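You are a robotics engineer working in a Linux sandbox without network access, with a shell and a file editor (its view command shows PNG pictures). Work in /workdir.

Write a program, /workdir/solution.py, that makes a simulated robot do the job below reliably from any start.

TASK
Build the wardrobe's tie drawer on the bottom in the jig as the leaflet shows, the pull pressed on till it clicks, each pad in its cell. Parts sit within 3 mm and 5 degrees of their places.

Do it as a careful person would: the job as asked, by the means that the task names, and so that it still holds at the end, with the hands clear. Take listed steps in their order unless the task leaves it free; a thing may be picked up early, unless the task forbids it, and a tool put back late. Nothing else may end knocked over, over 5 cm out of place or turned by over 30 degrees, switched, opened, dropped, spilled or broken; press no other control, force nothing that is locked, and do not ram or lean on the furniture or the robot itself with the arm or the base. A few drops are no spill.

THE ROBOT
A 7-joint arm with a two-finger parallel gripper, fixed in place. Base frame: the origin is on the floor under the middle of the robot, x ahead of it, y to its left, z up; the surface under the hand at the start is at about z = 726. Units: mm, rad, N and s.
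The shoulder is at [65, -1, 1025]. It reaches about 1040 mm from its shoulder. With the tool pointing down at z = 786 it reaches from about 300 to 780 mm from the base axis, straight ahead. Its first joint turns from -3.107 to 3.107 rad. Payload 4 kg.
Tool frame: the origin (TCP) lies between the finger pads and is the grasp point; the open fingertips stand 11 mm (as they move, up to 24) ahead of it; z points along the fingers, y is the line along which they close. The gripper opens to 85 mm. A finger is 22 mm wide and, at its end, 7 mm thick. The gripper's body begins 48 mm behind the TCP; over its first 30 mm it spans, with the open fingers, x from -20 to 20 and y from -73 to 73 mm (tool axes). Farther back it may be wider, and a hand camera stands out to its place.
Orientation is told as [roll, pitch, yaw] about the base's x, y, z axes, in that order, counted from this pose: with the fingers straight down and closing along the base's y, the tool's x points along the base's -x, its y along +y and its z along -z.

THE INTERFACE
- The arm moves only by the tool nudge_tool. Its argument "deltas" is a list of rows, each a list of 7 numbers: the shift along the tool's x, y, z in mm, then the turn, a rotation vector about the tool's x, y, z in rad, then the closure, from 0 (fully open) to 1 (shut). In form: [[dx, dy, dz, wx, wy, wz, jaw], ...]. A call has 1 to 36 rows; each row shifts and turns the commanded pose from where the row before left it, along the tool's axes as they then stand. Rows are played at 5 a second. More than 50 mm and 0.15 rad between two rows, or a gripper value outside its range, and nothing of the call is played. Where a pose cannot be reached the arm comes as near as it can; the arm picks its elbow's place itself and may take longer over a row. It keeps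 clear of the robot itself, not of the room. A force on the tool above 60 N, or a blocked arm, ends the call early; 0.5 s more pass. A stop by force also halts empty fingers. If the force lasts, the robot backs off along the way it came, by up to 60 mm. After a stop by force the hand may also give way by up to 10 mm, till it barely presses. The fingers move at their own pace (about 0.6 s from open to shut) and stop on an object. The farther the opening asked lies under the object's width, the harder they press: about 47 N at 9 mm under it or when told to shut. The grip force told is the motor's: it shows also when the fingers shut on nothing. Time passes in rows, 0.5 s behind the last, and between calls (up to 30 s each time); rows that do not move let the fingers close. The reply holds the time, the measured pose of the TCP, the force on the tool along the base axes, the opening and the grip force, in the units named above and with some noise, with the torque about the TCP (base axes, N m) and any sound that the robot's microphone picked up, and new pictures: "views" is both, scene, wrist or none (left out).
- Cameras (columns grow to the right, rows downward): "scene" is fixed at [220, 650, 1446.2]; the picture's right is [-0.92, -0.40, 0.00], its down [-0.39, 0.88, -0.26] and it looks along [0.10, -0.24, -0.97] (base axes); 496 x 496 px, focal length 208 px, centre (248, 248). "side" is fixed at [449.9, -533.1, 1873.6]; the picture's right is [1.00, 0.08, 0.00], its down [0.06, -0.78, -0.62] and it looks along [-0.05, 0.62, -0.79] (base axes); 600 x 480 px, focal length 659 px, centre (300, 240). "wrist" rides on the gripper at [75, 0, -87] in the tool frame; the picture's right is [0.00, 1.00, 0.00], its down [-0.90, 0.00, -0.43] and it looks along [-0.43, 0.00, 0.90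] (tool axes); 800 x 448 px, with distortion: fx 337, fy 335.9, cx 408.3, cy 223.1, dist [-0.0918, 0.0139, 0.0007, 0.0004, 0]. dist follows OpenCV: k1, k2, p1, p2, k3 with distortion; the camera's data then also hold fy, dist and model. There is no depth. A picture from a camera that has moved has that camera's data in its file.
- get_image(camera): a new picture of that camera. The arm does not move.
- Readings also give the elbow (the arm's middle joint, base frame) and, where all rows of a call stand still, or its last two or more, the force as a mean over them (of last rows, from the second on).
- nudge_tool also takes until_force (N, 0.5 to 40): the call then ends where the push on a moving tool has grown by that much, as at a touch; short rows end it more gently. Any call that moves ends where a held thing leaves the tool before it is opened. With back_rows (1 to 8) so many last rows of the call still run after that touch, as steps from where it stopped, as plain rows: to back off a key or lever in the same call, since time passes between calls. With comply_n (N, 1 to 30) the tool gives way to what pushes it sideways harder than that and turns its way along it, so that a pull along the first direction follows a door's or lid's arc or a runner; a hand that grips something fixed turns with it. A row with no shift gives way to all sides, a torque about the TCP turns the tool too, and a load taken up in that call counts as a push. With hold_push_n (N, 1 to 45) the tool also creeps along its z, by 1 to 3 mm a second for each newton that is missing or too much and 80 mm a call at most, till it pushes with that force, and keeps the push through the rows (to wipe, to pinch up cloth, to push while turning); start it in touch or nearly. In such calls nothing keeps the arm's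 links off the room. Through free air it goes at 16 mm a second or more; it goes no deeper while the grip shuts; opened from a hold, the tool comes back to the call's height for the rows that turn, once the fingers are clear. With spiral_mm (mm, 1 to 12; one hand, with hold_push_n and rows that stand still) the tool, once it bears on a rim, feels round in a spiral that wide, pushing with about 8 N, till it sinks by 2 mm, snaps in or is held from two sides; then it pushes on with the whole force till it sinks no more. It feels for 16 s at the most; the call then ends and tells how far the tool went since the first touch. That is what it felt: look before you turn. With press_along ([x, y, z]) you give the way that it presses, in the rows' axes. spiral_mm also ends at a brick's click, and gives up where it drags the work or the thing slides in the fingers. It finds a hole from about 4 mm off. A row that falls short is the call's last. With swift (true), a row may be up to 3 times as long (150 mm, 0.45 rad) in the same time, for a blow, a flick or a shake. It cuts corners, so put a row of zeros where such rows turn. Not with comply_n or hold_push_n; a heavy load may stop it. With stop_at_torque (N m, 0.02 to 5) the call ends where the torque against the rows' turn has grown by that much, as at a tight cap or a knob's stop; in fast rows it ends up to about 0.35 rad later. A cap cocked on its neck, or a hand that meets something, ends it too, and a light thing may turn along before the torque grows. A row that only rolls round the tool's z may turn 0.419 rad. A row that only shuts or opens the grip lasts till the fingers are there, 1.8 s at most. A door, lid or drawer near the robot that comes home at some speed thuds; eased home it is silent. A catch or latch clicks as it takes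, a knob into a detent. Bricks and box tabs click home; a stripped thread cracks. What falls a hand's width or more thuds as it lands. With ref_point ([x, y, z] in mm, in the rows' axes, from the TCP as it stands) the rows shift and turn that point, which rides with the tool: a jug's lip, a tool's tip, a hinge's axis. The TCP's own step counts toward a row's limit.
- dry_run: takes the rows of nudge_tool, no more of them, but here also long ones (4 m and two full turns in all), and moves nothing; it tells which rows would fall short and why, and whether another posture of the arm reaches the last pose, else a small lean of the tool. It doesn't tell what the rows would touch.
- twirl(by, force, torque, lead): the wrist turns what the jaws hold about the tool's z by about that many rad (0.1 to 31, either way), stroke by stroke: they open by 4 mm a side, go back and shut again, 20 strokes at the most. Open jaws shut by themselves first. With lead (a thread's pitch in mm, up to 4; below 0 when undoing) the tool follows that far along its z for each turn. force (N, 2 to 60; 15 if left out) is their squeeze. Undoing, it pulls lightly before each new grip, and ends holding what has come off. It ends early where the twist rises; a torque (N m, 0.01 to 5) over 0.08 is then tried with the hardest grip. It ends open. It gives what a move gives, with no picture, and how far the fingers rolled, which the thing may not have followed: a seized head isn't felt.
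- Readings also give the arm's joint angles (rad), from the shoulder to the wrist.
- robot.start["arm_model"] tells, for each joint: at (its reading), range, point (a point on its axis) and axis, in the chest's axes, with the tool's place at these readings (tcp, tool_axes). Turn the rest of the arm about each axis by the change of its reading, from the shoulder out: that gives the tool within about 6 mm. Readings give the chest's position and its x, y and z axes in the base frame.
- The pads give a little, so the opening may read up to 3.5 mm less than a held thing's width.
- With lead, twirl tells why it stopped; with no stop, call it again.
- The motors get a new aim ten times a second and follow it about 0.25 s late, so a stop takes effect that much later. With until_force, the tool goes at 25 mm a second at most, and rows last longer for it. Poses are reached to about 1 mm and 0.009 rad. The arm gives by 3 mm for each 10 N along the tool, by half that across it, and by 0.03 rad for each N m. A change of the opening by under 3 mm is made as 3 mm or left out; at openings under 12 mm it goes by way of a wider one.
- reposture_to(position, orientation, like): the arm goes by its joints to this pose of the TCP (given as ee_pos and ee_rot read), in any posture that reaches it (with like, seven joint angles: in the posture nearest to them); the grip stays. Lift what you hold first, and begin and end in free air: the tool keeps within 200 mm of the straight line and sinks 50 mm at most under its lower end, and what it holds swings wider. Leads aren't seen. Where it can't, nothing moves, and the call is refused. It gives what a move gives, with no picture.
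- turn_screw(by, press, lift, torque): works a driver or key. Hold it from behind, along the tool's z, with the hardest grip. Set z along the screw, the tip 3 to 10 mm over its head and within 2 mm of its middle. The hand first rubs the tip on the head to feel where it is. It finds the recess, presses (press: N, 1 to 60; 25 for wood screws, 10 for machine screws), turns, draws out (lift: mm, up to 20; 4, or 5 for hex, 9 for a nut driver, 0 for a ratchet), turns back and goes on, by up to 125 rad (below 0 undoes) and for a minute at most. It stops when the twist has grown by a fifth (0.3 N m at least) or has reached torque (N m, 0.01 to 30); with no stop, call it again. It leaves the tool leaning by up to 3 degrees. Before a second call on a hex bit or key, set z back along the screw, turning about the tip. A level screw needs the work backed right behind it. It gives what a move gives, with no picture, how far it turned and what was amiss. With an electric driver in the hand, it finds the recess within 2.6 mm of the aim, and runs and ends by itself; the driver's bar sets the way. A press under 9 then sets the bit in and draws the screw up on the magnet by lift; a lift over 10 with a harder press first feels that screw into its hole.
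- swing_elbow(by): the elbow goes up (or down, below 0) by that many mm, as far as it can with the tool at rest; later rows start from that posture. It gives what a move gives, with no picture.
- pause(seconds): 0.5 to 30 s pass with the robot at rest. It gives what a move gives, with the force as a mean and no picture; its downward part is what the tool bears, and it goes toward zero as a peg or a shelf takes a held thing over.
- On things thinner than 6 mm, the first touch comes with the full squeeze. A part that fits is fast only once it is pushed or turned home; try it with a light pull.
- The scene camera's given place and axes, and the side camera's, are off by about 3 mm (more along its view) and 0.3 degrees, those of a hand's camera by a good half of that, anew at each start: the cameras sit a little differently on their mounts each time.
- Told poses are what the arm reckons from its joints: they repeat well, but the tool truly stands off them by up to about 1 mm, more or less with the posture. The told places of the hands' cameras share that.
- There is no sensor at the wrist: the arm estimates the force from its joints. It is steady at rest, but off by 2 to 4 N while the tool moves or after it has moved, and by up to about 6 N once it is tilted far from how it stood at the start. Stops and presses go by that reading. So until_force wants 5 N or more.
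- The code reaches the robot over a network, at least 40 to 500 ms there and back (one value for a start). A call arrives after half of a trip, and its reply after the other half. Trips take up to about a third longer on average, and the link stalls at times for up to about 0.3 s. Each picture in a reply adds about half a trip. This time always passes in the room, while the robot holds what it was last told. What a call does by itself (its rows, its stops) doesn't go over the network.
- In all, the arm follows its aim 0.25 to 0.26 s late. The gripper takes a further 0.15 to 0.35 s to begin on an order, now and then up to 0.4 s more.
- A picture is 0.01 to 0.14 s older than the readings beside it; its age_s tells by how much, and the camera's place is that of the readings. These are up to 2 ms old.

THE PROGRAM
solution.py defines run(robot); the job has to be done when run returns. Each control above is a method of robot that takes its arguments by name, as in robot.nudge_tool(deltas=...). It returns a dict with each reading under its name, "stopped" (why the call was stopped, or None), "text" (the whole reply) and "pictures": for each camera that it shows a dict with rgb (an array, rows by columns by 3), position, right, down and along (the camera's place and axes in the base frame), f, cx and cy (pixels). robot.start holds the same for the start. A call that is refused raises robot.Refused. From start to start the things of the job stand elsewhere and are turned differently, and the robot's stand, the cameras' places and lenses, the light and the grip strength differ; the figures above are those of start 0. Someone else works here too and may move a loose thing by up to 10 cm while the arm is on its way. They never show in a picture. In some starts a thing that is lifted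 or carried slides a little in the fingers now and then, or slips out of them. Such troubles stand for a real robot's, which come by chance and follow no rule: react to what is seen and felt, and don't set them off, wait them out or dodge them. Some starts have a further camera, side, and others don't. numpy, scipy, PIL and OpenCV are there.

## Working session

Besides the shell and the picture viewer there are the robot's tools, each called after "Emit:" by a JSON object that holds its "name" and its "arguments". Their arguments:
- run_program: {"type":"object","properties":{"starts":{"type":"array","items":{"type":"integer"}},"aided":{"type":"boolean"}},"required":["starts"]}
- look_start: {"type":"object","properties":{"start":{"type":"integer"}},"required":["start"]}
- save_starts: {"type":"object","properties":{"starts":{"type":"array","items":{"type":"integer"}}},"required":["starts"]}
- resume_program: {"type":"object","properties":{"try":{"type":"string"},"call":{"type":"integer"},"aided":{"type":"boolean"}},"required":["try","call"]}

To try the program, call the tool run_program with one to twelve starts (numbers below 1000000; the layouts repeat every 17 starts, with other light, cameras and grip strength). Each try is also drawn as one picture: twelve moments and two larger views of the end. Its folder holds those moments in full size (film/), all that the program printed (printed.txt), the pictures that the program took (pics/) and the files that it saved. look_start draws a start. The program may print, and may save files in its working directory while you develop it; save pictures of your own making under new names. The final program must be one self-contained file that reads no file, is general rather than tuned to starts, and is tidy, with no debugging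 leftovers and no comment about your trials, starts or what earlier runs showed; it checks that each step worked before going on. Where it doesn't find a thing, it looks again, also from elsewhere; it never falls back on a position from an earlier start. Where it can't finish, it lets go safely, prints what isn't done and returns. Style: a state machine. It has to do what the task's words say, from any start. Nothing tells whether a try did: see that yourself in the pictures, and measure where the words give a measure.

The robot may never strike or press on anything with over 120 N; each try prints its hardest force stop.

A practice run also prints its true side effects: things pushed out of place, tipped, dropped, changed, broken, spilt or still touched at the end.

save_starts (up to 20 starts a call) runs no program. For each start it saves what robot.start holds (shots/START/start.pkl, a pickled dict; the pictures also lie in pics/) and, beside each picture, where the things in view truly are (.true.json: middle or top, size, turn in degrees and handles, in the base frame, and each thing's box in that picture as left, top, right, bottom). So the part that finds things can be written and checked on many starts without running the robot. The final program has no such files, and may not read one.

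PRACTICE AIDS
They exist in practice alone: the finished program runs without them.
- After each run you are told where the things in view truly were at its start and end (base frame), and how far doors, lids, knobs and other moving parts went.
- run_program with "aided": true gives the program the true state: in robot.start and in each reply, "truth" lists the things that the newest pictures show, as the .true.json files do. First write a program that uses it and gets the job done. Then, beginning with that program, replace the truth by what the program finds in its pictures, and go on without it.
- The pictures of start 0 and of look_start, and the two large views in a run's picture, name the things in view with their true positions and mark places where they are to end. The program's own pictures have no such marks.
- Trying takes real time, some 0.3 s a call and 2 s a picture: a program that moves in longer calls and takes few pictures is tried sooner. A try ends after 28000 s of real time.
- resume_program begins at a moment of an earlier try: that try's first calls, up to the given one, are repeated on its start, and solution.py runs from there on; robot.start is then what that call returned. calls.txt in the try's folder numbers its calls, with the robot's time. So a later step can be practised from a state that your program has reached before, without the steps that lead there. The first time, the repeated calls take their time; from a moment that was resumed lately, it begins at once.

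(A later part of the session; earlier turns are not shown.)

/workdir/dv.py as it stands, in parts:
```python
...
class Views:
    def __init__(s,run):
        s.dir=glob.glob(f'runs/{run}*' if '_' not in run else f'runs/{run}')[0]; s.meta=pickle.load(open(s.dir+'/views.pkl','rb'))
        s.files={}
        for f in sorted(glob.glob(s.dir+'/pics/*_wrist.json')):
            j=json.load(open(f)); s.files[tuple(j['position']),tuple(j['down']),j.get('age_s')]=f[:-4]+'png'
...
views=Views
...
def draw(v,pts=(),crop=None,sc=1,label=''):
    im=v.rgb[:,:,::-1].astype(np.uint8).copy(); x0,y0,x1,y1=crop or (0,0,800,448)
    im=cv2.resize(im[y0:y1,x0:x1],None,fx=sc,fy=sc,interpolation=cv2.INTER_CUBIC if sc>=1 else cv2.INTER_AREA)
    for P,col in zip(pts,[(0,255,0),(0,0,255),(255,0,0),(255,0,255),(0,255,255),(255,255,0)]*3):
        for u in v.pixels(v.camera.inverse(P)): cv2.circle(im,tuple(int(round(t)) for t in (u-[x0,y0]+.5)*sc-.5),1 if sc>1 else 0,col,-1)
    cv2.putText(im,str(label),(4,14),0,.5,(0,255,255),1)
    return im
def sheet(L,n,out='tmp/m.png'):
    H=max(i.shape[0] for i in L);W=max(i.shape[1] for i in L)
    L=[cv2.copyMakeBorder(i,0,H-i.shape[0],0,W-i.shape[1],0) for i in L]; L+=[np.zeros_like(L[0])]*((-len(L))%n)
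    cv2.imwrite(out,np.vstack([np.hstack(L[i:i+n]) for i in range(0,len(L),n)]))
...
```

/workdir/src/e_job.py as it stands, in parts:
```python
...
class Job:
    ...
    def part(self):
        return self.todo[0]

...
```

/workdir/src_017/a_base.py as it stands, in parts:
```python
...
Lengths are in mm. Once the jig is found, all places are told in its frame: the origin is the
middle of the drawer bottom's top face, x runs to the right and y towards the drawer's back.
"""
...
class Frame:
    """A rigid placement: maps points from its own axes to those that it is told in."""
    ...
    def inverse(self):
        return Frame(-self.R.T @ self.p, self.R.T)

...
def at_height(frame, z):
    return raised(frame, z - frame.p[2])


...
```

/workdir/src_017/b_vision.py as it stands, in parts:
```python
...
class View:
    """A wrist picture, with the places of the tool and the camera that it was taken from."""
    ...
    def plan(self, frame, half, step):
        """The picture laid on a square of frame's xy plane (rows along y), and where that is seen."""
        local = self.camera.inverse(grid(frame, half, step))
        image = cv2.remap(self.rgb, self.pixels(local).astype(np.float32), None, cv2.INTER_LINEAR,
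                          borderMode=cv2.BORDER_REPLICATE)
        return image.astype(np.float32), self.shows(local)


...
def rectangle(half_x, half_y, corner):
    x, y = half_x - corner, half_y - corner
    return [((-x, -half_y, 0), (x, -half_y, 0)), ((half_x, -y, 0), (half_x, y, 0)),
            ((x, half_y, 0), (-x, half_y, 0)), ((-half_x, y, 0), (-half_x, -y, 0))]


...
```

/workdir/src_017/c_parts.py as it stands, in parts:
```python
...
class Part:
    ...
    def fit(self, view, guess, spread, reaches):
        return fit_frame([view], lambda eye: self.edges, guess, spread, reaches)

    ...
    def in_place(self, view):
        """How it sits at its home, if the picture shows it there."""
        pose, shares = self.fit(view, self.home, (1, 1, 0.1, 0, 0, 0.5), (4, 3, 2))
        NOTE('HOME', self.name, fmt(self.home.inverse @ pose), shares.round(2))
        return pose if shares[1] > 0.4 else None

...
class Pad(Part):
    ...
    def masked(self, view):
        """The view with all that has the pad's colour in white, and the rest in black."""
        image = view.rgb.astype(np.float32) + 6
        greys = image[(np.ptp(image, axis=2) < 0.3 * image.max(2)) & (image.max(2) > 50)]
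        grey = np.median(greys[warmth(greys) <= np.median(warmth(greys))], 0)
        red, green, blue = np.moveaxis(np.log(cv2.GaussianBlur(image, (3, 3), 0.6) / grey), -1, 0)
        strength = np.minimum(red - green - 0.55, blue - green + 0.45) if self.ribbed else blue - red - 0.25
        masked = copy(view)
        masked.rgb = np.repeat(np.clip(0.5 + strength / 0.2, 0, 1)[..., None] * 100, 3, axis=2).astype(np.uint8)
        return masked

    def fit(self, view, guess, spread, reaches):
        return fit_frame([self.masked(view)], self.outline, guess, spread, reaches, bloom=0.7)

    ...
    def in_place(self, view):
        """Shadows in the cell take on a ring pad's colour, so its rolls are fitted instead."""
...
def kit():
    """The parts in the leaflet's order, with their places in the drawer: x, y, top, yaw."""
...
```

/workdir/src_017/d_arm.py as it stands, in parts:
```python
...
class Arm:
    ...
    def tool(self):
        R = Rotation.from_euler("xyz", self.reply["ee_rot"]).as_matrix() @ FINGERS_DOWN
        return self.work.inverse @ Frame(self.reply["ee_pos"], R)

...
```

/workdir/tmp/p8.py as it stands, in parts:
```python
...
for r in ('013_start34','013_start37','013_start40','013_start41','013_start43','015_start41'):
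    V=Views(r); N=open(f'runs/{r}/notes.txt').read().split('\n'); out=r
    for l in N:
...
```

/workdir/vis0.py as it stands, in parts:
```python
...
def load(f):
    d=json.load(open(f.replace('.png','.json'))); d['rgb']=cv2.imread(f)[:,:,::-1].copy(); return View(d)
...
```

View /workdir/tmp/m.png

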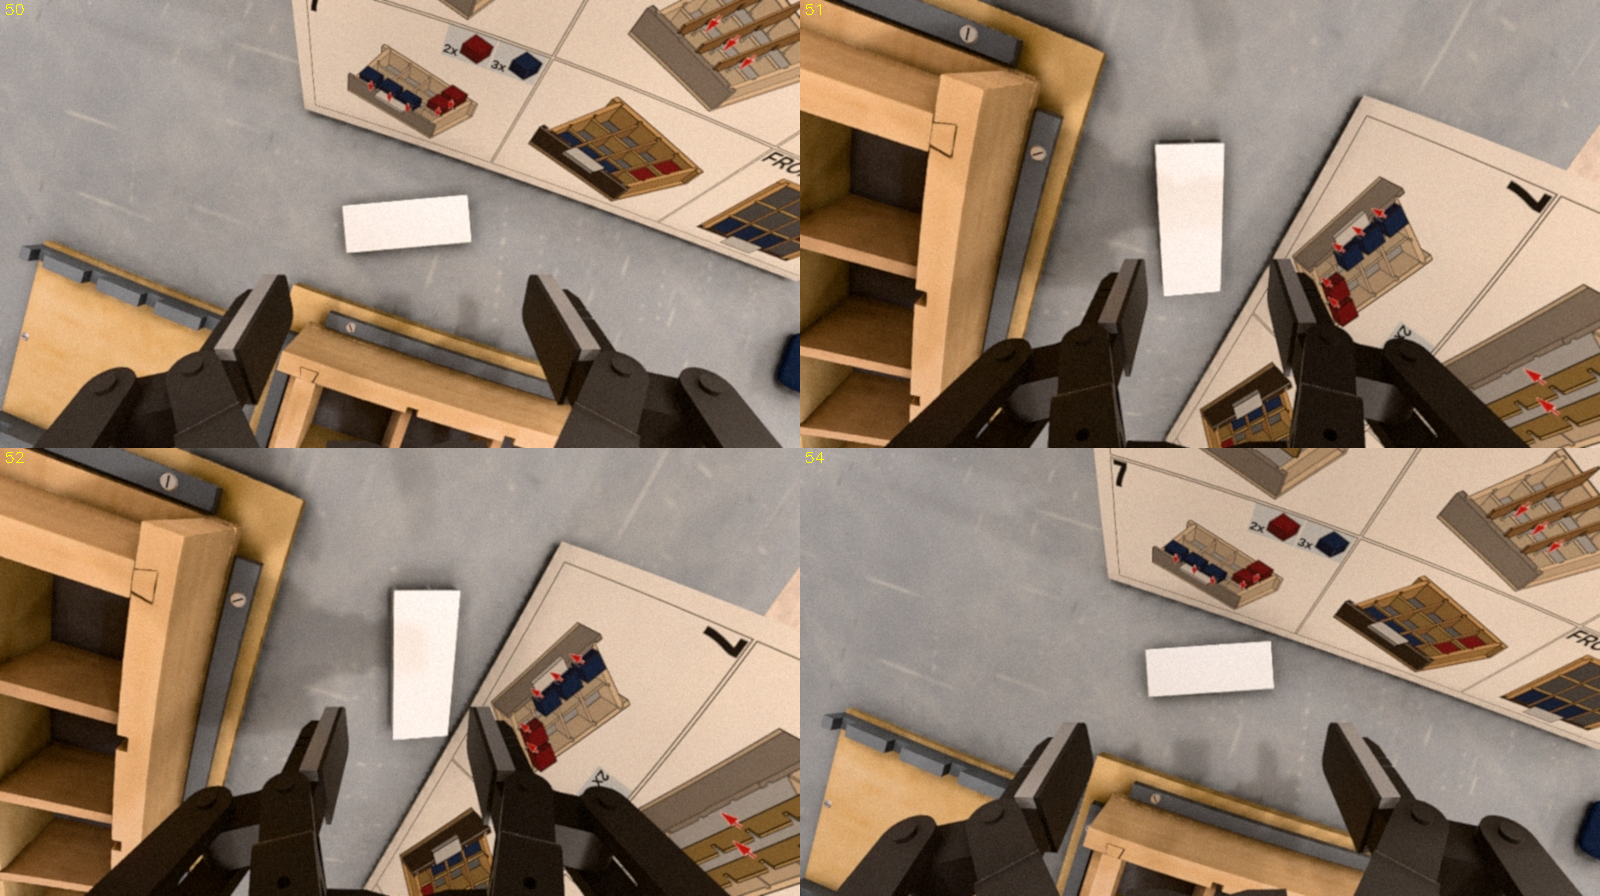

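```bash
cd /workdir && grep -n "## approach left short" -A44 runs/017_start55/notes.txt | cut -c1-250 | head -60; grep -n "## lay_pad near ring" -A40 runs/017_start55/notes.txt | cut -c1-200 | head -60
```

```text
402:## approach left short divider
403-grips [0.2, 7.2, 7.2, 7.4, 14.2] (255.00 0.00 30.00 | 0.00 0.00 90.00)
404-  t=348.2 [253.9  12.5  92.4] yaw -90.4 [0.  0.1] off [-1.1 -0.5  0.3] F [-2. -1.  0.] M [ 0.07 -0.25 -0.17] op 18.7 0.1  
405-  view 32
406-measure [('(-0.67 0.08 -0.84 | -0.00 -0.00 0.00)', array([1., 1.])), ('(-0.67 0.08 -0.84 | 0.00 -0.00 -180.00)', array([1., 1.]))]
407-## grasp left short divider
408-  t=349.8 [254.3  12.1  62. ] yaw -90.4 [0.  0.1] off [-0.6 -0.2  0.8] F [ 0. -2.  1.] M [ 0.2  -0.1  -0.05] op 18.7 0.0  
409-  t=351.9 [254.3  11.7  31.7] yaw -90.4 [0.  0.1] off [-0.6 -0.6  0.5] F [-2. -1.  1.] M [ 0.11 -0.34 -0.  ] op 18.7 0.1 {'until_force': 10} 
410-  t=353.5 [254.6  11.9  32. ] yaw -90.4 [0.1 0.1] off [-0.4 -0.5  0.8] F [-1. -1.  2.] M [ 0.12 -0.32 -0.  ] op 5.9 42.4  
411-  t=354.7 [254.6  11.9  32. ] yaw -90.3 [0.1 0.1] off [-0.4 -0.5  0.8] F [-1. -1.  2.] M [ 0.06 -0.36 -0.  ] op 5.9 42.5  
412-  view 33
413-gripped (0.18 -0.06 -0.00 | 0.00 0.00 0.09) [1.   0.95]
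414-follow (0.12 0.00 -0.22 | 0.00 0.67 -0.01) 1.93
415-held (0.65 -0.06 -0.74 | -0.00 0.11 0.09)
416-  t=356.8 [254.1  12.1  54.6] yaw -90.4 [0.1 0.1] off [-0.8 -0.3 -0.6] F [-1. -2.  2.] M [ 0.3  -0.06 -0.03] op 0.0 35.5  stopped in row 3: the force on the tool passed its limit at  stops so far:1, the hardest at 60 N stopped in row 3:the force 
417-TROUBLE the hand was stopped on its way (stopped in row 3: the force on the tool passed its limit at 60 N (the readings are from after the stop); the commanded pose is now the measured one)
418-## recover left short divider
419-  t=357.9 [254.1  12.1  54.7] yaw -90.4 [0.1 0.1] off [-0.  -0.   0.1] F [-1. -2.  1.] M [ 0.3  -0.07 -0.04] op 0.0 35.0   stops so far:1, the hardest at 60 N
420-DROP (254.04 -0.27 51.86 | 0.09 0.09 89.70)
421-  t=359.4 [254.   12.1  54.8] yaw -90.4 [0.1 0.1] off [-0.1  0.1  0.2] F [-1. -2.  2.] M [ 0.27 -0.1  -0.06] op 5.9 0.1   stops so far:1, the hardest at 60 N
422-  t=360.7 [253.5  12.5  84.8] yaw -90.4 [ 0.1 -0. ] off [-0.6  0.5  0.2] F [-1. -3.  2.] M [ 0.39 -0.18 -0.3 ] op 5.9 0.0   stops so far:1, the hardest at 60 N
423-## find_fallen left short divider
424-  t=363.9 [232.8 -48.  189.3] yaw -113.9 [22.7 -9.9] off [-0.7 -0.8 -0.1] F [ 1. -1.  2.] M [ 0.18  0.11 -0.29] op 85.1 0.0   stops so far:1, the hardest at 60 N
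425-  view 34
426-  t=365.9 [119.2 -57.4 189.2] yaw -113.7 [ 22.9 -10. ] off [-0.7  0.1 -0.2] F [-0. -1.  3.] M [ 0.01  0.03 -0.13] op 85.1 0.0   stops so far:1, the hardest at 60 N
427-  view 35
428-  t=368.5 [ 303.  -137.7  189. ] yaw -113.8 [ 22.8 -10. ] off [-0.  -0.  -0.4] F [-0. -3.  2.] M [ 0.18 -0.04 -0.04] op 85.1 0.0   stops so far:1, the hardest at 60 N
429-  view 36
430-  t=370.7 [261.6  16.9 189.2] yaw -113.7 [ 22.8 -10. ] off [-0.  -0.1 -0.2] F [-1. -1.  2.] M [-0.06 -0.18 -0.08] op 85.1 0.0   stops so far:1, the hardest at 60 N
431-  view 37
432-FALLEN [254.  -0.   0.]
433-measure [('(1.77 -0.13 -0.61 | 0.00 0.00 -0.08)', array([1., 1.])), ('(1.77 -0.13 -0.61 | 0.00 -0.00 179.92)', array([1., 1.]))]
434:## approach left short divider
435-grips [0.2, 7.2, 7.2, 7.4, 14.2] (254.92 -0.67 29.16 | 0.00 -0.00 90.00)
436-  t=374.3 [254.3  12.1  90.9] yaw -90.0 [0.1 0. ] off [-0.6 -0.2 -0.3] F [-2. -0.  2.] M [ 0.16 -0.19 -0.13] op 18.7 0.0   stops so far:1, the hardest at 60 N
437-  view 38
438-measure [('(1.27 0.14 0.04 | -0.00 0.00 0.01)', array([1., 1.])), ('(1.27 0.14 0.04 | -0.00 -0.00 -179.99)', array([1., 1.]))]
439-## grasp left short divider
440-  t=375.9 [254.4  13.3  61. ] yaw -90.0 [0.1 0. ] off [-0.4 -0.3 -0.3] F [-1. -1.  1.] M [ 0.12 -0.04 -0.08] op 18.7 0.1   stops so far:1, the hardest at 60 N
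441-  t=377.9 [254.1  13.   30.5] yaw -90.0 [0.1 0. ] off [-0.6 -0.6 -0.8] F [-1. -2.  2.] M [ 0.25 -0.11  0.04] op 18.7 0.1 {'until_force': 10}  stops so far:1, the hardest at 60 N
442-  t=379.4 [254.2  13.2  31. ] yaw -90.0 [ 0.1 -0.1] off [-0.6 -0.4 -0.3] F [-0. -2.  3.] M [ 0.42 -0.05 -0.04] op 5.9 43.0   stops so far:1, the hardest at 60 N
443-  t=380.5 [254.3  13.1  31. ] yaw -90.0 [ 0.2 -0.1] off [-0.5 -0.5 -0.3] F [ 0. -2.  3.] M [ 0.37 -0.06 -0.12] op 5.9 42.2   stops so far:1, the hardest at 60 N
444-  view 39
445-gripped (0.03 -0.01 -0.00 | 0.00 0.00 0.02) [1.   0.93]
446-follow (0.10 0.01 0.14 | 0.00 0.67 -0.01) 1.92
447-held (0.49 -0.01 0.32 | -0.00 0.23 0.02)
448-  t=382.4 [254.4  13.4  54.8] yaw -90.0 [ 0.2 -0.1] off [-0.4 -0.2 -0.5] F [-1. -2.  2.] M [ 0.27 -0.08 -0.32] op 5.9 42.7   stops so far:1, the hardest at 60 N
449-## check_grip left short divider
450-mates [[0.55, -0.45, -0.11], [-0.35, -0.09, -0.26]]
451-  t=385.9 [-45.2 -12.9 122.1] yaw -90.0 [0.1 0. ] off [-1.3 -0.9 -0. ] F [-1. -0.  1.] M [ 0.28 -0.25 -0.13] op 5.9 42.3   stops so far:1, the hardest at 60 N
452-  view 40
453-follow (0.07 -0.03 0.13 | -0.00 0.21 -0.02) 1.9
454-checked (0.03 -0.04 -0.00 | 0.00 0.00 -0.01) [1.  0.9] (0.49 -0.01 0.32 | -0.00 0.23 0.02)
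455-  t=387.3 [-59.5  12.5 120.9] yaw -89.9 [ 0.1 -0.2] off [-1.2 -0.1 -0.9] F [-1. -0.  2.] M [ 0.15 -0.43 -0.01] op 5.9 42.1   stops so far:1, the hardest at 60 N
456-## enter left short divider
457-PECK 0 [0. 0. 0.]
458-  t=388.4 [-59.2  12.2 121.2] yaw -90.0 [ 0.2 -0.1] off [-0.9 -0.4 -0.6] F [-1. -1.  2.] M [ 0.18 -0.44 -0.  ] op 5.9 42.9   stops so far:1, the hardest at 60 N
459-  t=390.1 [-59.2  11.7 103. ] yaw -90.0 [ 0.1 -0.1] off [-0.9 -0.8 -0.8] F [-0. -0.  1.] M [0.05 0.06 0.1 ] op 5.9 42.8 {'until_force': 9}  stops so far:1, the hardest at 60 N
460-  t=391.8 [-58.7  12.3 103.6] yaw -89.9 [ 0.2 -0.1] off [-0.8 -0.7 -0.2] F [-1. -3.  2.] M [ 0.52 -0.06 -0.14] op 5.9 42.3   stops so far:1, the hardest at 60 N
461-  t=393.6 [-58.2  12.9 104.2] yaw -89.9 [ 0.2 -0.1] off [-0.4 -0.2  0.4] F [-0. -2.  1.] M [ 0.33 -0.18 -0.14] op 5.9 42.7   stops so far:1, the hardest at 60 N
874:## lay_pad near ring pad
875-  t=799.5 [227.   87.2 118.9] yaw -116.9 [ 8.1 -3.2] off [141.4  87.2  11.7] F [ 1. -3.  1.] M [ 0.48  0.24 -0.07] op 23.6 2.6  stopped in row 14: the held thing left the tool; the command stops s
876-TROUBLE the hand was stopped on its way (stopped in row 14: the held thing left the tool; the commanded pose is now the measured one)
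877-## recover near ring pad
878-  t=800.6 [226.9  87.5 118.9] yaw -116.9 [ 8.  -3.2] off [-0.1  0.2  0. ] F [ 1. -3.  2.] M [ 0.51  0.2  -0.06] op 0.0 31.3   stops so far:1, the hardest at 60 N
879-DROP (227.68 89.12 113.56 | -1.08 3.58 63.20)
880-  t=802.1 [226.9  87.5 118.9] yaw -116.9 [ 8.  -3.2] off [-0.1  0.2  0. ] F [ 1. -3.  2.] M [ 0.51  0.21 -0.07] op 5.9 0.1   stops so far:1, the hardest at 60 N
881-  t=803.4 [225.2  82.4 148.8] yaw -116.9 [ 8.1 -3.2] off [-0.2 -0.6  0.2] F [-3. -1.  2.] M [ 0.28 -0.33 -0.29] op 5.9 0.0   stops so far:1, the hardest at 60 N
882-## find_fallen near ring pad
883-  t=805.3 [211.9  40.4 190. ] yaw -107.8 [23.7 -7.4] off [-0.2  0.1  0.6] F [-1. -1.  3.] M [-0.11 -0.13 -0.29] op 85.1 0.1   stops so far:1, the hardest at 60 N
884-  view 79
885-  t=807.1 [ 99.9  19.2 189.6] yaw -107.8 [23.7 -7.5] off [-0.1  0.6  0.2] F [-1. -3.  2.] M [ 0.44 -0.   -0.18] op 85.1 0.1   stops so far:1, the hardest at 60 N
886-  view 80
887-  t=809.5 [291.3 -42.8 189. ] yaw -107.7 [23.8 -7.3] off [ 0.9 -0.2 -0.4] F [-0. -4.  1.] M [ 0.4  -0.01 -0.03] op 85.1 0.0   stops so far:1, the hardest at 60 N
888-  view 81
889-  t=811.7 [233.9 106.9 189.2] yaw -107.8 [23.7 -7.5] off [ 0.5 -0.1 -0.2] F [ 1. -1.  1.] M [ 0.16  0.03 -0.12] op 85.1 0.0   stops so far:1, the hardest at 60 N
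890-  view 82
891-FALLEN [228.  89.   0.]
892-located (418.08 70.35 9.29 | -0.47 0.43 80.35) [0.98 1.  ]
893-located (253.68 108.25 9.07 | 0.25 0.79 88.47) [0.87 1.  ]
894-candidate 0.99 (418.08 70.35 9.29 | -0.47 0.43 80.35)
895-candidate 0.93 (253.68 108.25 9.07 | 0.25 0.79 88.47)
896-HOME near ring pad (0.00 0.00 0.00 | 0.00 0.00 0.00) [0. 0.]
897-HOME far ring pad (-0.00 -0.02 -0.02 | -0.00 0.00 0.00) [0.   0.09]
898-## approach near ring pad
899-grips [8.5, 16.4, 16.8, 16.9, 23.9] (253.68 108.26 9.00 | 0.00 0.00 88.47)
900-  t=821.7 [253.9 108.2  72.4] yaw -91.6 [ 0. -0.] off [ 0.3 -0.  -0.1] F [-0. -4.  2.] M [ 0.54  0.01 -0.1 ] op 61.2 0.2   stops so far:1, the hardest at 60 N
901-  view 83
902-measure (-0.18 0.19 -0.00 | 0.00 -0.00 0.39) [1.   0.91]
903-## grasp near ring pad
904-  t=823.3 [253.3 108.3  37.9] yaw -91.1 [ 0. -0.] off [-0.2  0.2 -0.6] F [-0. -2.  3.] M [ 0.37 -0.08 -0.22] op 61.2 0.0   stops so far:1, the hardest at 60 N
905-  t=825.4 [253.2 107.6  11.9] yaw -91.1 [ 0. -0.] off [-0.3 -0.5 -0.6] F [-0. -3.  2.] M [0.52 0.03 0.01] op 61.2 0.1 {'until_force': 10}  stops so far:1, the hardest at 60 N
906-  t=827.6 [253.1 107.8  12.4] yaw -91.1 [ 0.1 -0. ] off [-0.4 -0.3 -0.1] F [-0. -3.  2.] M [0.54 0.02 0.  ] op 48.1 43.8   stops so far:1, the hardest at 60 N
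907-  t=828.8 [253.1 107.8  12.4] yaw -91.1 [ 0.1 -0. ] off [-0.4 -0.3 -0.1] F [-0. -3.  2.] M [0.52 0.03 0.  ] op 48.1 43.5   stops so far:1, the hardest at 60 N
908-held (0.27 -0.00 0.07 | 0.00 0.11 0.00)
909-  t=830.3 [253.9 107.5  36. ] yaw -91.2 [ 0. -0.] off [ 0.4 -0.6 -0.5] F [ 1. -2.  1.] M [ 0.36  0.02 -0.33] op 48.1 43.9   stops so far:1, the hardest at 60 N
910:## lay_pad near ring pad
911-  t=835.2 [ 87.5  -0.6 105.1] yaw -179.8 [0.1 0. ] off [ 0.  -0.6 -0.3] F [-0. -2.  2.] M [ 0.31 -0.    0.08] op 48.1 43.9   stops so far:1, the hardest at 60 N
912-  t=836.9 [ 87.1  -0.1 105.1] yaw -179.9 [ 0.1 -0.1] off [-0.4 -0.4 -0.3] F [ 1. -2.  1.] M [ 0.27  0.23 -0.22] op 48.1 43.5   stops so far:1, the hardest at 60 N
913-  t=838.7 [ 87.5   0.8 105.9] yaw 179.9 [ 0.1 -0.1] off [-0.1  0.5  0.5] F [-0. -3.  1.] M [ 0.45 -0.11 -0.08] op 48.1 43.7   stops so far:1, the hardest at 60 N
914-  t=840.3 [ 87.3   0.4 105.7] yaw 179.9 [ 0.1 -0.1] off [-0.3  0.3  0.3] F [-1. -2.  2.] M [ 0.39 -0.05 -0.09] op 48.1 43.7   stops so far:1, the hardest at 60 N
915-  t=842.1 [ 87.3   0.5 105.5] yaw 179.9 [ 0.1 -0.1] off [-0.3  0.5  0.1] F [-1. -3.  2.] M [ 0.57 -0.19 -0.15] op 48.1 43.7   stops so far:1, the hardest at 60 N
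916-  t=843.8 [ 87.5   0.2 104.9] yaw 179.9 [-0.  -0.1] off [-0.2  0.3 -0.5] F [-1. -2.  2.] M [ 0.29 -0.19 -0.25] op 48.1 43.7   stops so far:1, the hardest at 60 N
917-  t=845.4 [ 87.4   0.3 105.4] yaw 179.9 [ 0. -0.] off [-0.3  0.3 -0. ] F [-1. -2.  2.] M [ 0.42 -0.15 -0.15] op 48.1 43.9   stops so far:1, the hardest at 60 N
918-  t=847.1 [ 87.5   0.4 105.2] yaw -179.9 [ 0. -0.] off [-0.1  0.5 -0.2] F [-2. -3.  2.] M [ 0.48 -0.23 -0.22] op 48.1 43.1   stops so far:1, the hardest at 60 N
919-  t=850.0 [87.8 -0.4 58.3] yaw -179.9 [ 0. -0.] off [ 0.1 -0.3  0.1] F [-0. -2.  0.] M [ 0.47 -0.16 -0.07] op 48.1 44.1 {'until_force': 7}  stops so far:1, the hardest at 60 N
920-fall 24.8 (0.28 -0.36 24.89 | -0.00 0.11 0.10)
921-  t=851.5 [87.4  0.4 58.2] yaw -179.9 [ 0. -0.] off [-0.3  0.5  0. ] F [-1. -2.  0.] M [ 0.34 -0.18 -0.05] op 52.7 0.1   stops so far:1, the hardest at 60 N
922-  t=852.8 [87.1  0.2 88.2] yaw -179.9 [ 0.  -0.1] off [-0.6  0.3  0. ] F [-0. -3.  1.] M [ 0.45 -0.13 -0.09] op 52.7 0.1   stops so far:1, the hardest at 60 N
923-## inspect near ring pad
924-  t=857.1 [ 86.2 -17.3 108.4] yaw -94.7 [15.1 -1. ] off [-0.   0.4 -0.3] F [-0. -1.  2.] M [ 0.14 -0.07 -0.16] op 85.1 0.0   stops so far:1, the hardest at 60 N
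925-  view 84
926-HOME near ring pad (0.14 2.89 2.75 | 0.00 0.00 2.98) [0.56 0.55]
927-SITS [0.57 0.43 0.03] 1.0
928-## next_part far ring pad
929-## search far ring pad
930-  t=860.1 [116.4 159.7 159. ] yaw -96.4 [24.9 -2.8] off [-0.2  0.7  0.6] F [-1. -3.  2.] M [ 0.42 -0.16 -0.26] op 85.1 0.0   stops so far:1, the hardest at 60 N
931-  view 85
932-  t=863.6 [390.5  48.  137.5] yaw -123.7 [ 20.9 -13.6] off [ 0.3  0.2 -0.9] F [-0. -1.  3.] M [ 0.09  0.02 -0.02] op 85.1 0.0   stops so far:1, the hardest at 60 N
933-  view 86
```

```bash
cd /workdir && grep -n "## lay_pad left watch" -A44 runs/017_start51/notes.txt | cut -c1-170 | grep -v "^[0-9]*-  t=" | head -30; for s in 46 47 48 49 51 52 53 54 55; do echo -n "$s: "; grep -E "^## (inspect|nudge_pad) .*(pad|cushion)|^SITS" runs/017_start$s/notes.txt | grep -A1 -E "^##" | grep -v "^--" | sed -e 's/## inspect.*//' -e 's/## nudge_pad.*/N/' -e 's/SITS//' | tr '\n' ' '; echo; done; python sc.py 017 p
```

```text
794:## lay_pad left watch cushion
801-fall 33.8 (-0.01 0.16 32.91 | -0.06 0.11 0.01)
804-## inspect left watch cushion
806-  view 59
807-HOME left watch cushion (2.36 -1.19 -7.25 | 0.00 0.00 -0.36) [0.66 1.  ]
808-SITS [ 1.61 -0.31 -0.  ] -0.8
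809-## nudge_pad left watch cushion
814-## inspect left watch cushion
816-  view 60
817-HOME left watch cushion (-0.97 -0.20 -7.92 | 0.00 -0.00 -0.82) [0.66 1.  ]
818-SITS [-1.71  0.91 -0.01] -0.9
819-## nudge_pad left watch cushion
824-## inspect left watch cushion
826-  view 61
827-HOME left watch cushion (2.40 -1.60 -6.91 | 0.00 0.00 -0.34) [0.91 0.91]
828-SITS [ 1.98 -0.82 -0.  ] -0.6
829-## nudge_pad left watch cushion
834-## inspect left watch cushion
836-  view 62
837-HOME left watch cushion (-0.63 0.65 -5.81 | -0.00 0.00 -0.56) [0.66 1.  ]
838-SITS [-1.33  1.37 -0.01] -0.7
46:   [0. 0. 0.] 0.0   [-0.63 -0.2  -0.  ] -0.1   [-0.42 -0.48 -0.  ] -0.6   [-0.14 -0.08 -0.01] 0.2   [-0.16  0.71  0.01] 0.1 
47:   [ 0.73 -0.68 -0.01] 0.0   [ 0.3  -0.41 -0.01] -0.1   [ 0.33 -0.74 -0.  ] -0.1   [-0.52 -1.33  0.03] 1.9   [-0.31  0.76  0.01] -0.8 
48:   [ 1.24 -3.5  -0.  ] 0.3 N   [ 0.03  0.58 -0.  ] 0.1   [-0.36 -0.23  0.  ] -0.4   [-0.14 -0.18  0.  ] -0.4   [-0.55  0.5   0.01] -0.2   [-0.66 -0.49  0.02] 0.7 
49:   [ 0.18 -0.54 -0.  ] 0.6   [-0.23 -0.76  0.  ] -0.4   [-0.57 -0.85  0.  ] -0.5   [-0.76  1.1   0.  ] 0.0   [-0.31 -0.05  0.  ] 0.4 
51:   [ 1.61 -0.31 -0.  ] -0.8 N   [-1.71  0.91 -0.01] -0.9 N   [ 1.98 -0.82 -0.  ] -0.6 N   [-1.33  1.37 -0.01] -0.7   [ 0.31 -1.1  -0.  ] -0.5   [ 0.04 -0.76  0.  ] -0.3   [ 0.49 -0.51 -0.  ] -0.1   [-0.54  2.45 -0.01] -2.6 N   [ 0.66  0.32 -0.04] -1.8 
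52:   [ 0.24 -1.39 -0.  ] 0.7   [ 0.36 -0.26  0.01] -0.1   [ 0.08 -1.54  0.  ] 0.8   [-0.97  0.1   0.01] -0.3   [-0.31  1.05  0.  ] 0.1 
53:   [-0.23 -0.43 -0.  ] 0.6   [-0.17 -0.4   0.  ] -0.4   [-0.79 -0.88 -0.  ] -0.1   [-1.39 -0.41  0.01] -0.2   [-1.45  0.01  0.05] 0.5 
54:   [-1.26 -1.31 -0.01] 0.2 N   [-0.11  0.77 -0.  ] 0.2   [ 0.02 -1.   -0.  ] -0.0   [-0.13 -0.88  0.  ] 0.1   [-1.55 -0.86 -0.02] 0.9 N   [1.17 1.63 0.01] 0.7 N   [ 0.05 -1.1  -0.02] 0.8   [ 0.1  -0.26 -0.02] 0.6 
55:   [-0.05  0.18 -0.01] 0.1   [-0.29  0.2   0.  ] 0.4   [0.18 0.56 0.  ] -0.8   [0.57 0.43 0.03] 1.0   [-0.06  0.23  0.05] 0.5 
46 jig(-0.2 0.1 -0.1) | lwcu:-1.2 0.0 0.0 -0.0° | mwcu:-0.8 0.0 0.0 1.0° | rwcu:-0.3 0.0 0.0 0.0° | nrpa:0.2 0.0 0.0 0.0° | frpa:-0.7 1.0 0.0 0.0°
47 jig(0.3 -0.1 -0.0) | lwcu:0.7 0.0 0.0 -0.0° | mwcu:0.2 0.0 0.0 0.0° | rwcu:-0.3 0.0 0.0 0.0° | nrpa:-0.8 -2.0 0.0 2.0° | frpa:-0.7 0.0 0.0 -1.0°
48 jig(-0.4 0.3 -0.1) | lwcu:0.8 0.5 0.0 0.0° | mwcu:0.3 0.5 0.0 0.0° | rwcu:1.2 0.5 0.0 0.0° | nrpa:0.6 0.7 0.0 0.0° | frpa:-0.1 0.2 0.0 1.0°
49 jig(-0.1 -0.4 0.0) | lwcu:0.1 -0.2 0.0 0.0° | mwcu:1.0 -0.2 0.0 0.0° | rwcu:0.4 -0.2 0.0 0.0° | nrpa:-0.1 0.0 0.0 0.0° | frpa:-0.1 0.2 0.0 1.0°
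50 jig(-0.5 0.2 -0.2) | pu:-101.8 312.7 -70.0 23.0° | lwcu:350.8 248.7 -21.0 -1.0° | mwcu:292.3 248.7 -21.0 -1.0° | rwcu:233.8 248.7 -21.0 -1.0° | nrpa:63.6 -168.3 -21.0 20.0° | frpa:63.6 -230.3 -21.0 20.0°
51 jig(-0.3 -0.9 0.0) | lwcu:-2.1 3.3 0.0 -1.0° | mwcu:1.0 -0.2 0.0 0.0° | rwcu:0.4 1.2 0.0 0.0° | nrpa:0.6 0.7 0.0 0.0° | frpa:1.3 1.6 0.0 -2.0°
52 jig(0.1 0.1 0.1) | lwcu:-0.3 0.0 0.0 -0.0° | mwcu:0.2 -1.0 0.0 0.0° | rwcu:-0.3 -1.0 0.0 1.0° | nrpa:-0.8 -1.0 0.0 -0.0° | frpa:0.3 -0.0 0.0 -0.0°
53 jig(-0.3 0.3 -0.1) | lwcu:0.1 -0.2 0.0 1.0° | mwcu:0.3 0.5 0.0 0.0° | rwcu:-0.3 0.5 0.0 0.0° | nrpa:-0.8 0.7 0.0 0.0° | frpa:-0.8 0.9 0.0 0.0°
54 jig(-0.5 0.4 -0.1) | lwcu:-0.3 1.0 0.0 0.0° | mwcu:1.2 -1.0 0.0 -0.0° | rwcu:0.7 0.0 0.0 -0.0° | nrpa:1.2 0.0 0.0 1.0° | frpa:0.2 0.0 0.0 1.0°
55 jig(-0.1 0.7 -0.0) | lwcu:-1.3 -0.2 0.0 0.0° | mwcu:-0.4 -0.2 0.0 1.0° | rwcu:0.4 -0.2 0.0 -1.0° | nrpa:-0.1 0.0 0.0 1.0° | frpa:-0.1 0.2 0.0 1.0°
```

```bash
cd /workdir && cat > tmp/p9.py <<'E'
exec(open('dv.py').read().split("if __name__")[0])
K=kit(); V=Views('017_start51'); L=[]; part=K[10]
for i in (59,60,61,62):
    v=V[i]; t=[t for t in v.truth if 'cushion' in t['name']]; P=[v.work.inverse(x['centre']) for x in t]; print(i,[p.round(1) for p in P if abs(p[0]+88)<9], v.camera.p.round(1))
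    for w in (v,part.masked(v)):
        im=w.plan(at_height(part.home,26),45,.25)[0][::-1,:,::-1]
        im=(255*(im/255)**.6).astype(np.uint8).copy(); cv2.rectangle(im,(180-96,180-96),(180+96,180+96),(0,255,0),1); L.append(im)
sheet(L[::2]+L[1::2],4)
E
python tmp/p9.py
```

```text
59 [array([-88. , -61.8,  16.7])] [-104.9  -33.9  217.5]
60 [array([-90.1, -61.1,  16.7])] [-105.3  -33.9  217.1]
61 [array([-87.3, -62.5,  16.7])] [-105.3  -34.1  216.9]
62 [array([-90.1, -59.6,  16.7])] [-104.9  -34.1  217.1]
```

View /workdir/tmp/m.png

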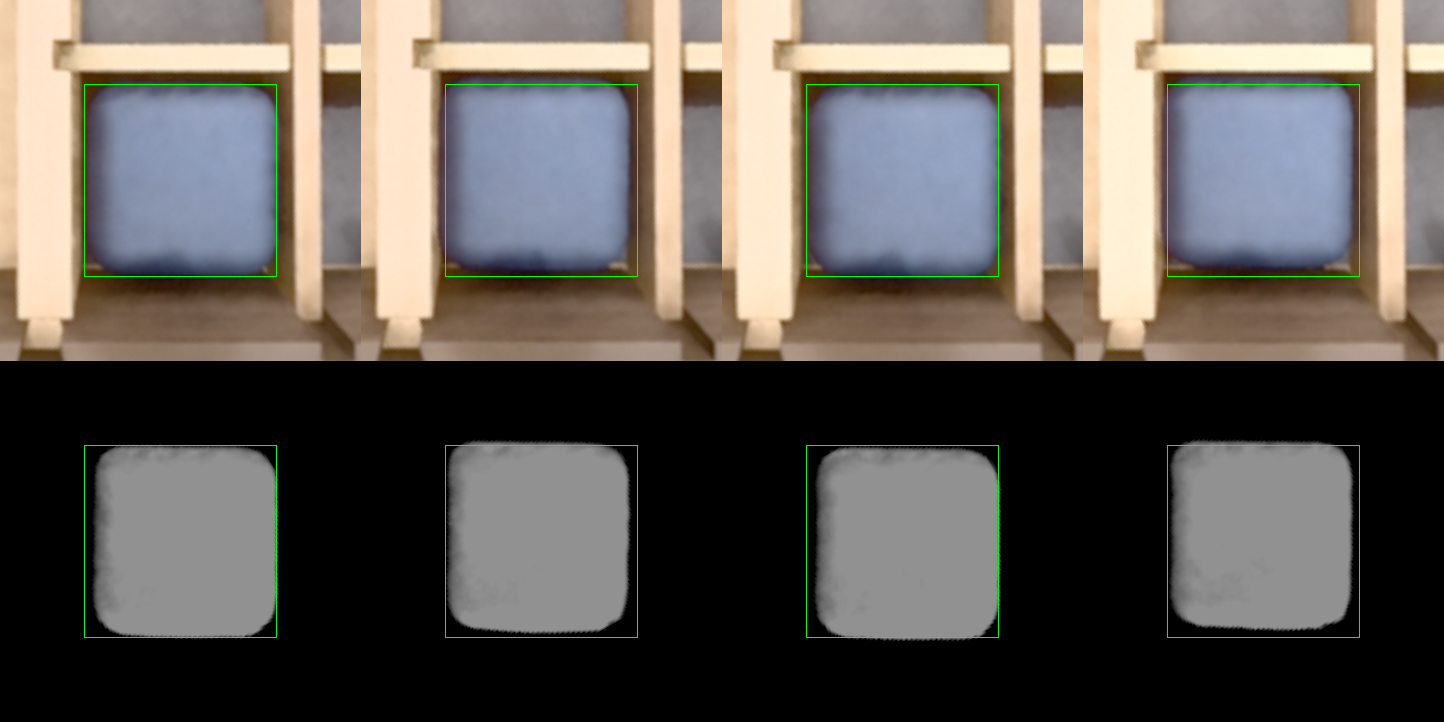

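```bash
cd /workdir && cat > tmp/p10.py <<'E'
exec(open('dv.py').read().split("if __name__")[0])
K=kit(); D=[]
for d in sorted(glob.glob('runs/01[357]_*')):
    if not glob.glob(d+'/views.pkl'): continue
    r=d[5:]; V=Views(r); N=open(f'runs/{r}/notes.txt').read().split('\n')
    for l in N:
        if l.startswith('##'): st=l.split()[1]; nm=' '.join(l.split()[2:])
        if l.startswith('  view') and ('pad' in nm or 'cush' in nm) and st=='inspect':
            part=[p for p in K if p.name==nm][0]; v=V[int(l.split()[1])]
            P=[v.work.inverse(t['centre']) for t in v.truth if nm.split()[-1] in t['name']]
            B=[v.work.inverse(t['centre']) for t in v.truth if t['name']=='drawer bottom']
            if not P: continue
            p=min(P,key=lambda p:np.linalg.norm(p-part.home.p))
            if np.linalg.norm(p[:2]-part.home.p[:2])<5 and p[2]<20: D.append((r,K.index(part),v,(p-part.home.p)[:2],B[0][:2] if B else None))
pickle.dump([(r,k,v.__dict__|dict(tool=(v.tool.p,v.tool.R),camera=(v.camera.p,v.camera.R),work=None),t,b) for r,k,v,t,b in D],open('tmp/pads.pkl','wb')); print(len(D))
E
python tmp/p10.py; cat > tmp/p11.py <<'E'
exec(open('dv.py').read().split("if __name__")[0])
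K=kit(); D=[]
for r,k,d,t,b in pickle.load(open('tmp/pads.pkl','rb')):
    v=View.__new__(View); v.__dict__.update(d); v.tool=Frame(*d['tool']); v.camera=Frame(*d['camera']); D.append((r,K[k],v,t,b))
src=open('src/c_parts.py').read()
def rep(name,E,T):
    E,T=np.array(E),np.array(T); e=E-T; print(name,len(e),'mean',e.mean(0).round(2),'sd',e.std(0).round(2),'max',np.abs(e).max(0).round(1),'gain',[round(np.polyfit(T[:,k],E[:,k],1)[0],2) for k in (0,1)])
for th in (.25,.15,.05,-.05,-.15):
    exec(src.replace('blue - red - 0.25',f'blue - red - {th}')); K2={p.name:p for p in kit()}
    S=[(K2[p.name],v,t) for r,p,v,t,b in D if not p.ribbed]
    rep(th,[(p.fit(v,p.home,(3,3,.1,0,0,3),(12,6,3,2))[0].p-p.home.p)[:2] for p,v,t in S],[t for p,v,t in S])
S=[(p,v,t) for r,p,v,t,b in D if p.ribbed]
rep('ring',[(p.in_place(v).p-p.home.p)[:2] for p,v,t in S],[t for p,v,t in S])
E
python tmp/p11.py
```

```text
83
0.25 51 mean [ 0.11 -0.52] sd [0.68 0.54] max [1.8 1.6] gain [np.float64(0.53), np.float64(0.8)]
0.15 51 mean [ 0.15 -0.45] sd [0.78 0.58] max [3.9 2.1] gain [np.float64(0.46), np.float64(0.82)]
0.05 51 mean [ 0.17 -0.37] sd [0.78 0.58] max [3.8 1.8] gain [np.float64(0.46), np.float64(0.84)]
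-0.05 51 mean [ 0.17 -0.32] sd [0.79 0.57] max [3.8 1.7] gain [np.float64(0.43), np.float64(0.86)]
-0.15 51 mean [ 0.15 -0.31] sd [0.78 0.57] max [3.5 1.7] gain [np.float64(0.41), np.float64(0.87)]
ring 32 mean [-0.15 -0.01] sd [0.56 0.74] max [1.4 1.7] gain [np.float64(0.65), np.float64(0.71)]
```

```bash
cd /workdir && for r in 012 013 017; do python an.py $r | grep -oE "^== [0-9]+|[a-z]+:[^|]*@\([^)]*\)" | sed -E 's/:.*!/ !/' | tr '\n' ' '; echo; done; python - <<'E'
exec(open('dv.py').read().split("if __name__")[0])
V=Views('017_start52'); L=[draw(V[i],sc=1,label=i) for i in (1,2,5,7)]
sheet(L,2)
for d in sorted(glob.glob('runs/017*')):
    m=pickle.load(open(d+'/views.pkl','rb'))[-1]; W=Frame(*m['work']); print(d[-2:],W.inverse([65,0,1025]).round(),end='; ')
E
```

```text
== 17 == 19 == 20 == 21 == 22 == 23 == 24 == 26 == 29 == 31 == 32 == 33 
== 34 == 35 == 37 == 38 fr !left@(-353,-1,79) lwcu !left@(-88,-61,109) mwcu !left@(115,-97,110) == 40 == 41 == 43 frpa !left@(79,130,104) 
== 46 == 47 == 48 == 49 == 50 == 51 == 52 == 53 == 54 == 55 lsdi !one)@(254,-0,52) nrpa !left@(228,89,114) 
46 [  54. -350.  285.]; 47 [   5. -400.  285.]; 48 [  -0. -519.  284.]; 49 [ 151. -519.  283.]; 50 [ 149. -519.  284.]; 51 [ 151. -469.  284.]; 52 [ -44. -350.  284.]; 53 [  50. -519.  284.]; 54 [  55. -400.  283.]; 55 [  51. -469.  285.]; 
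```

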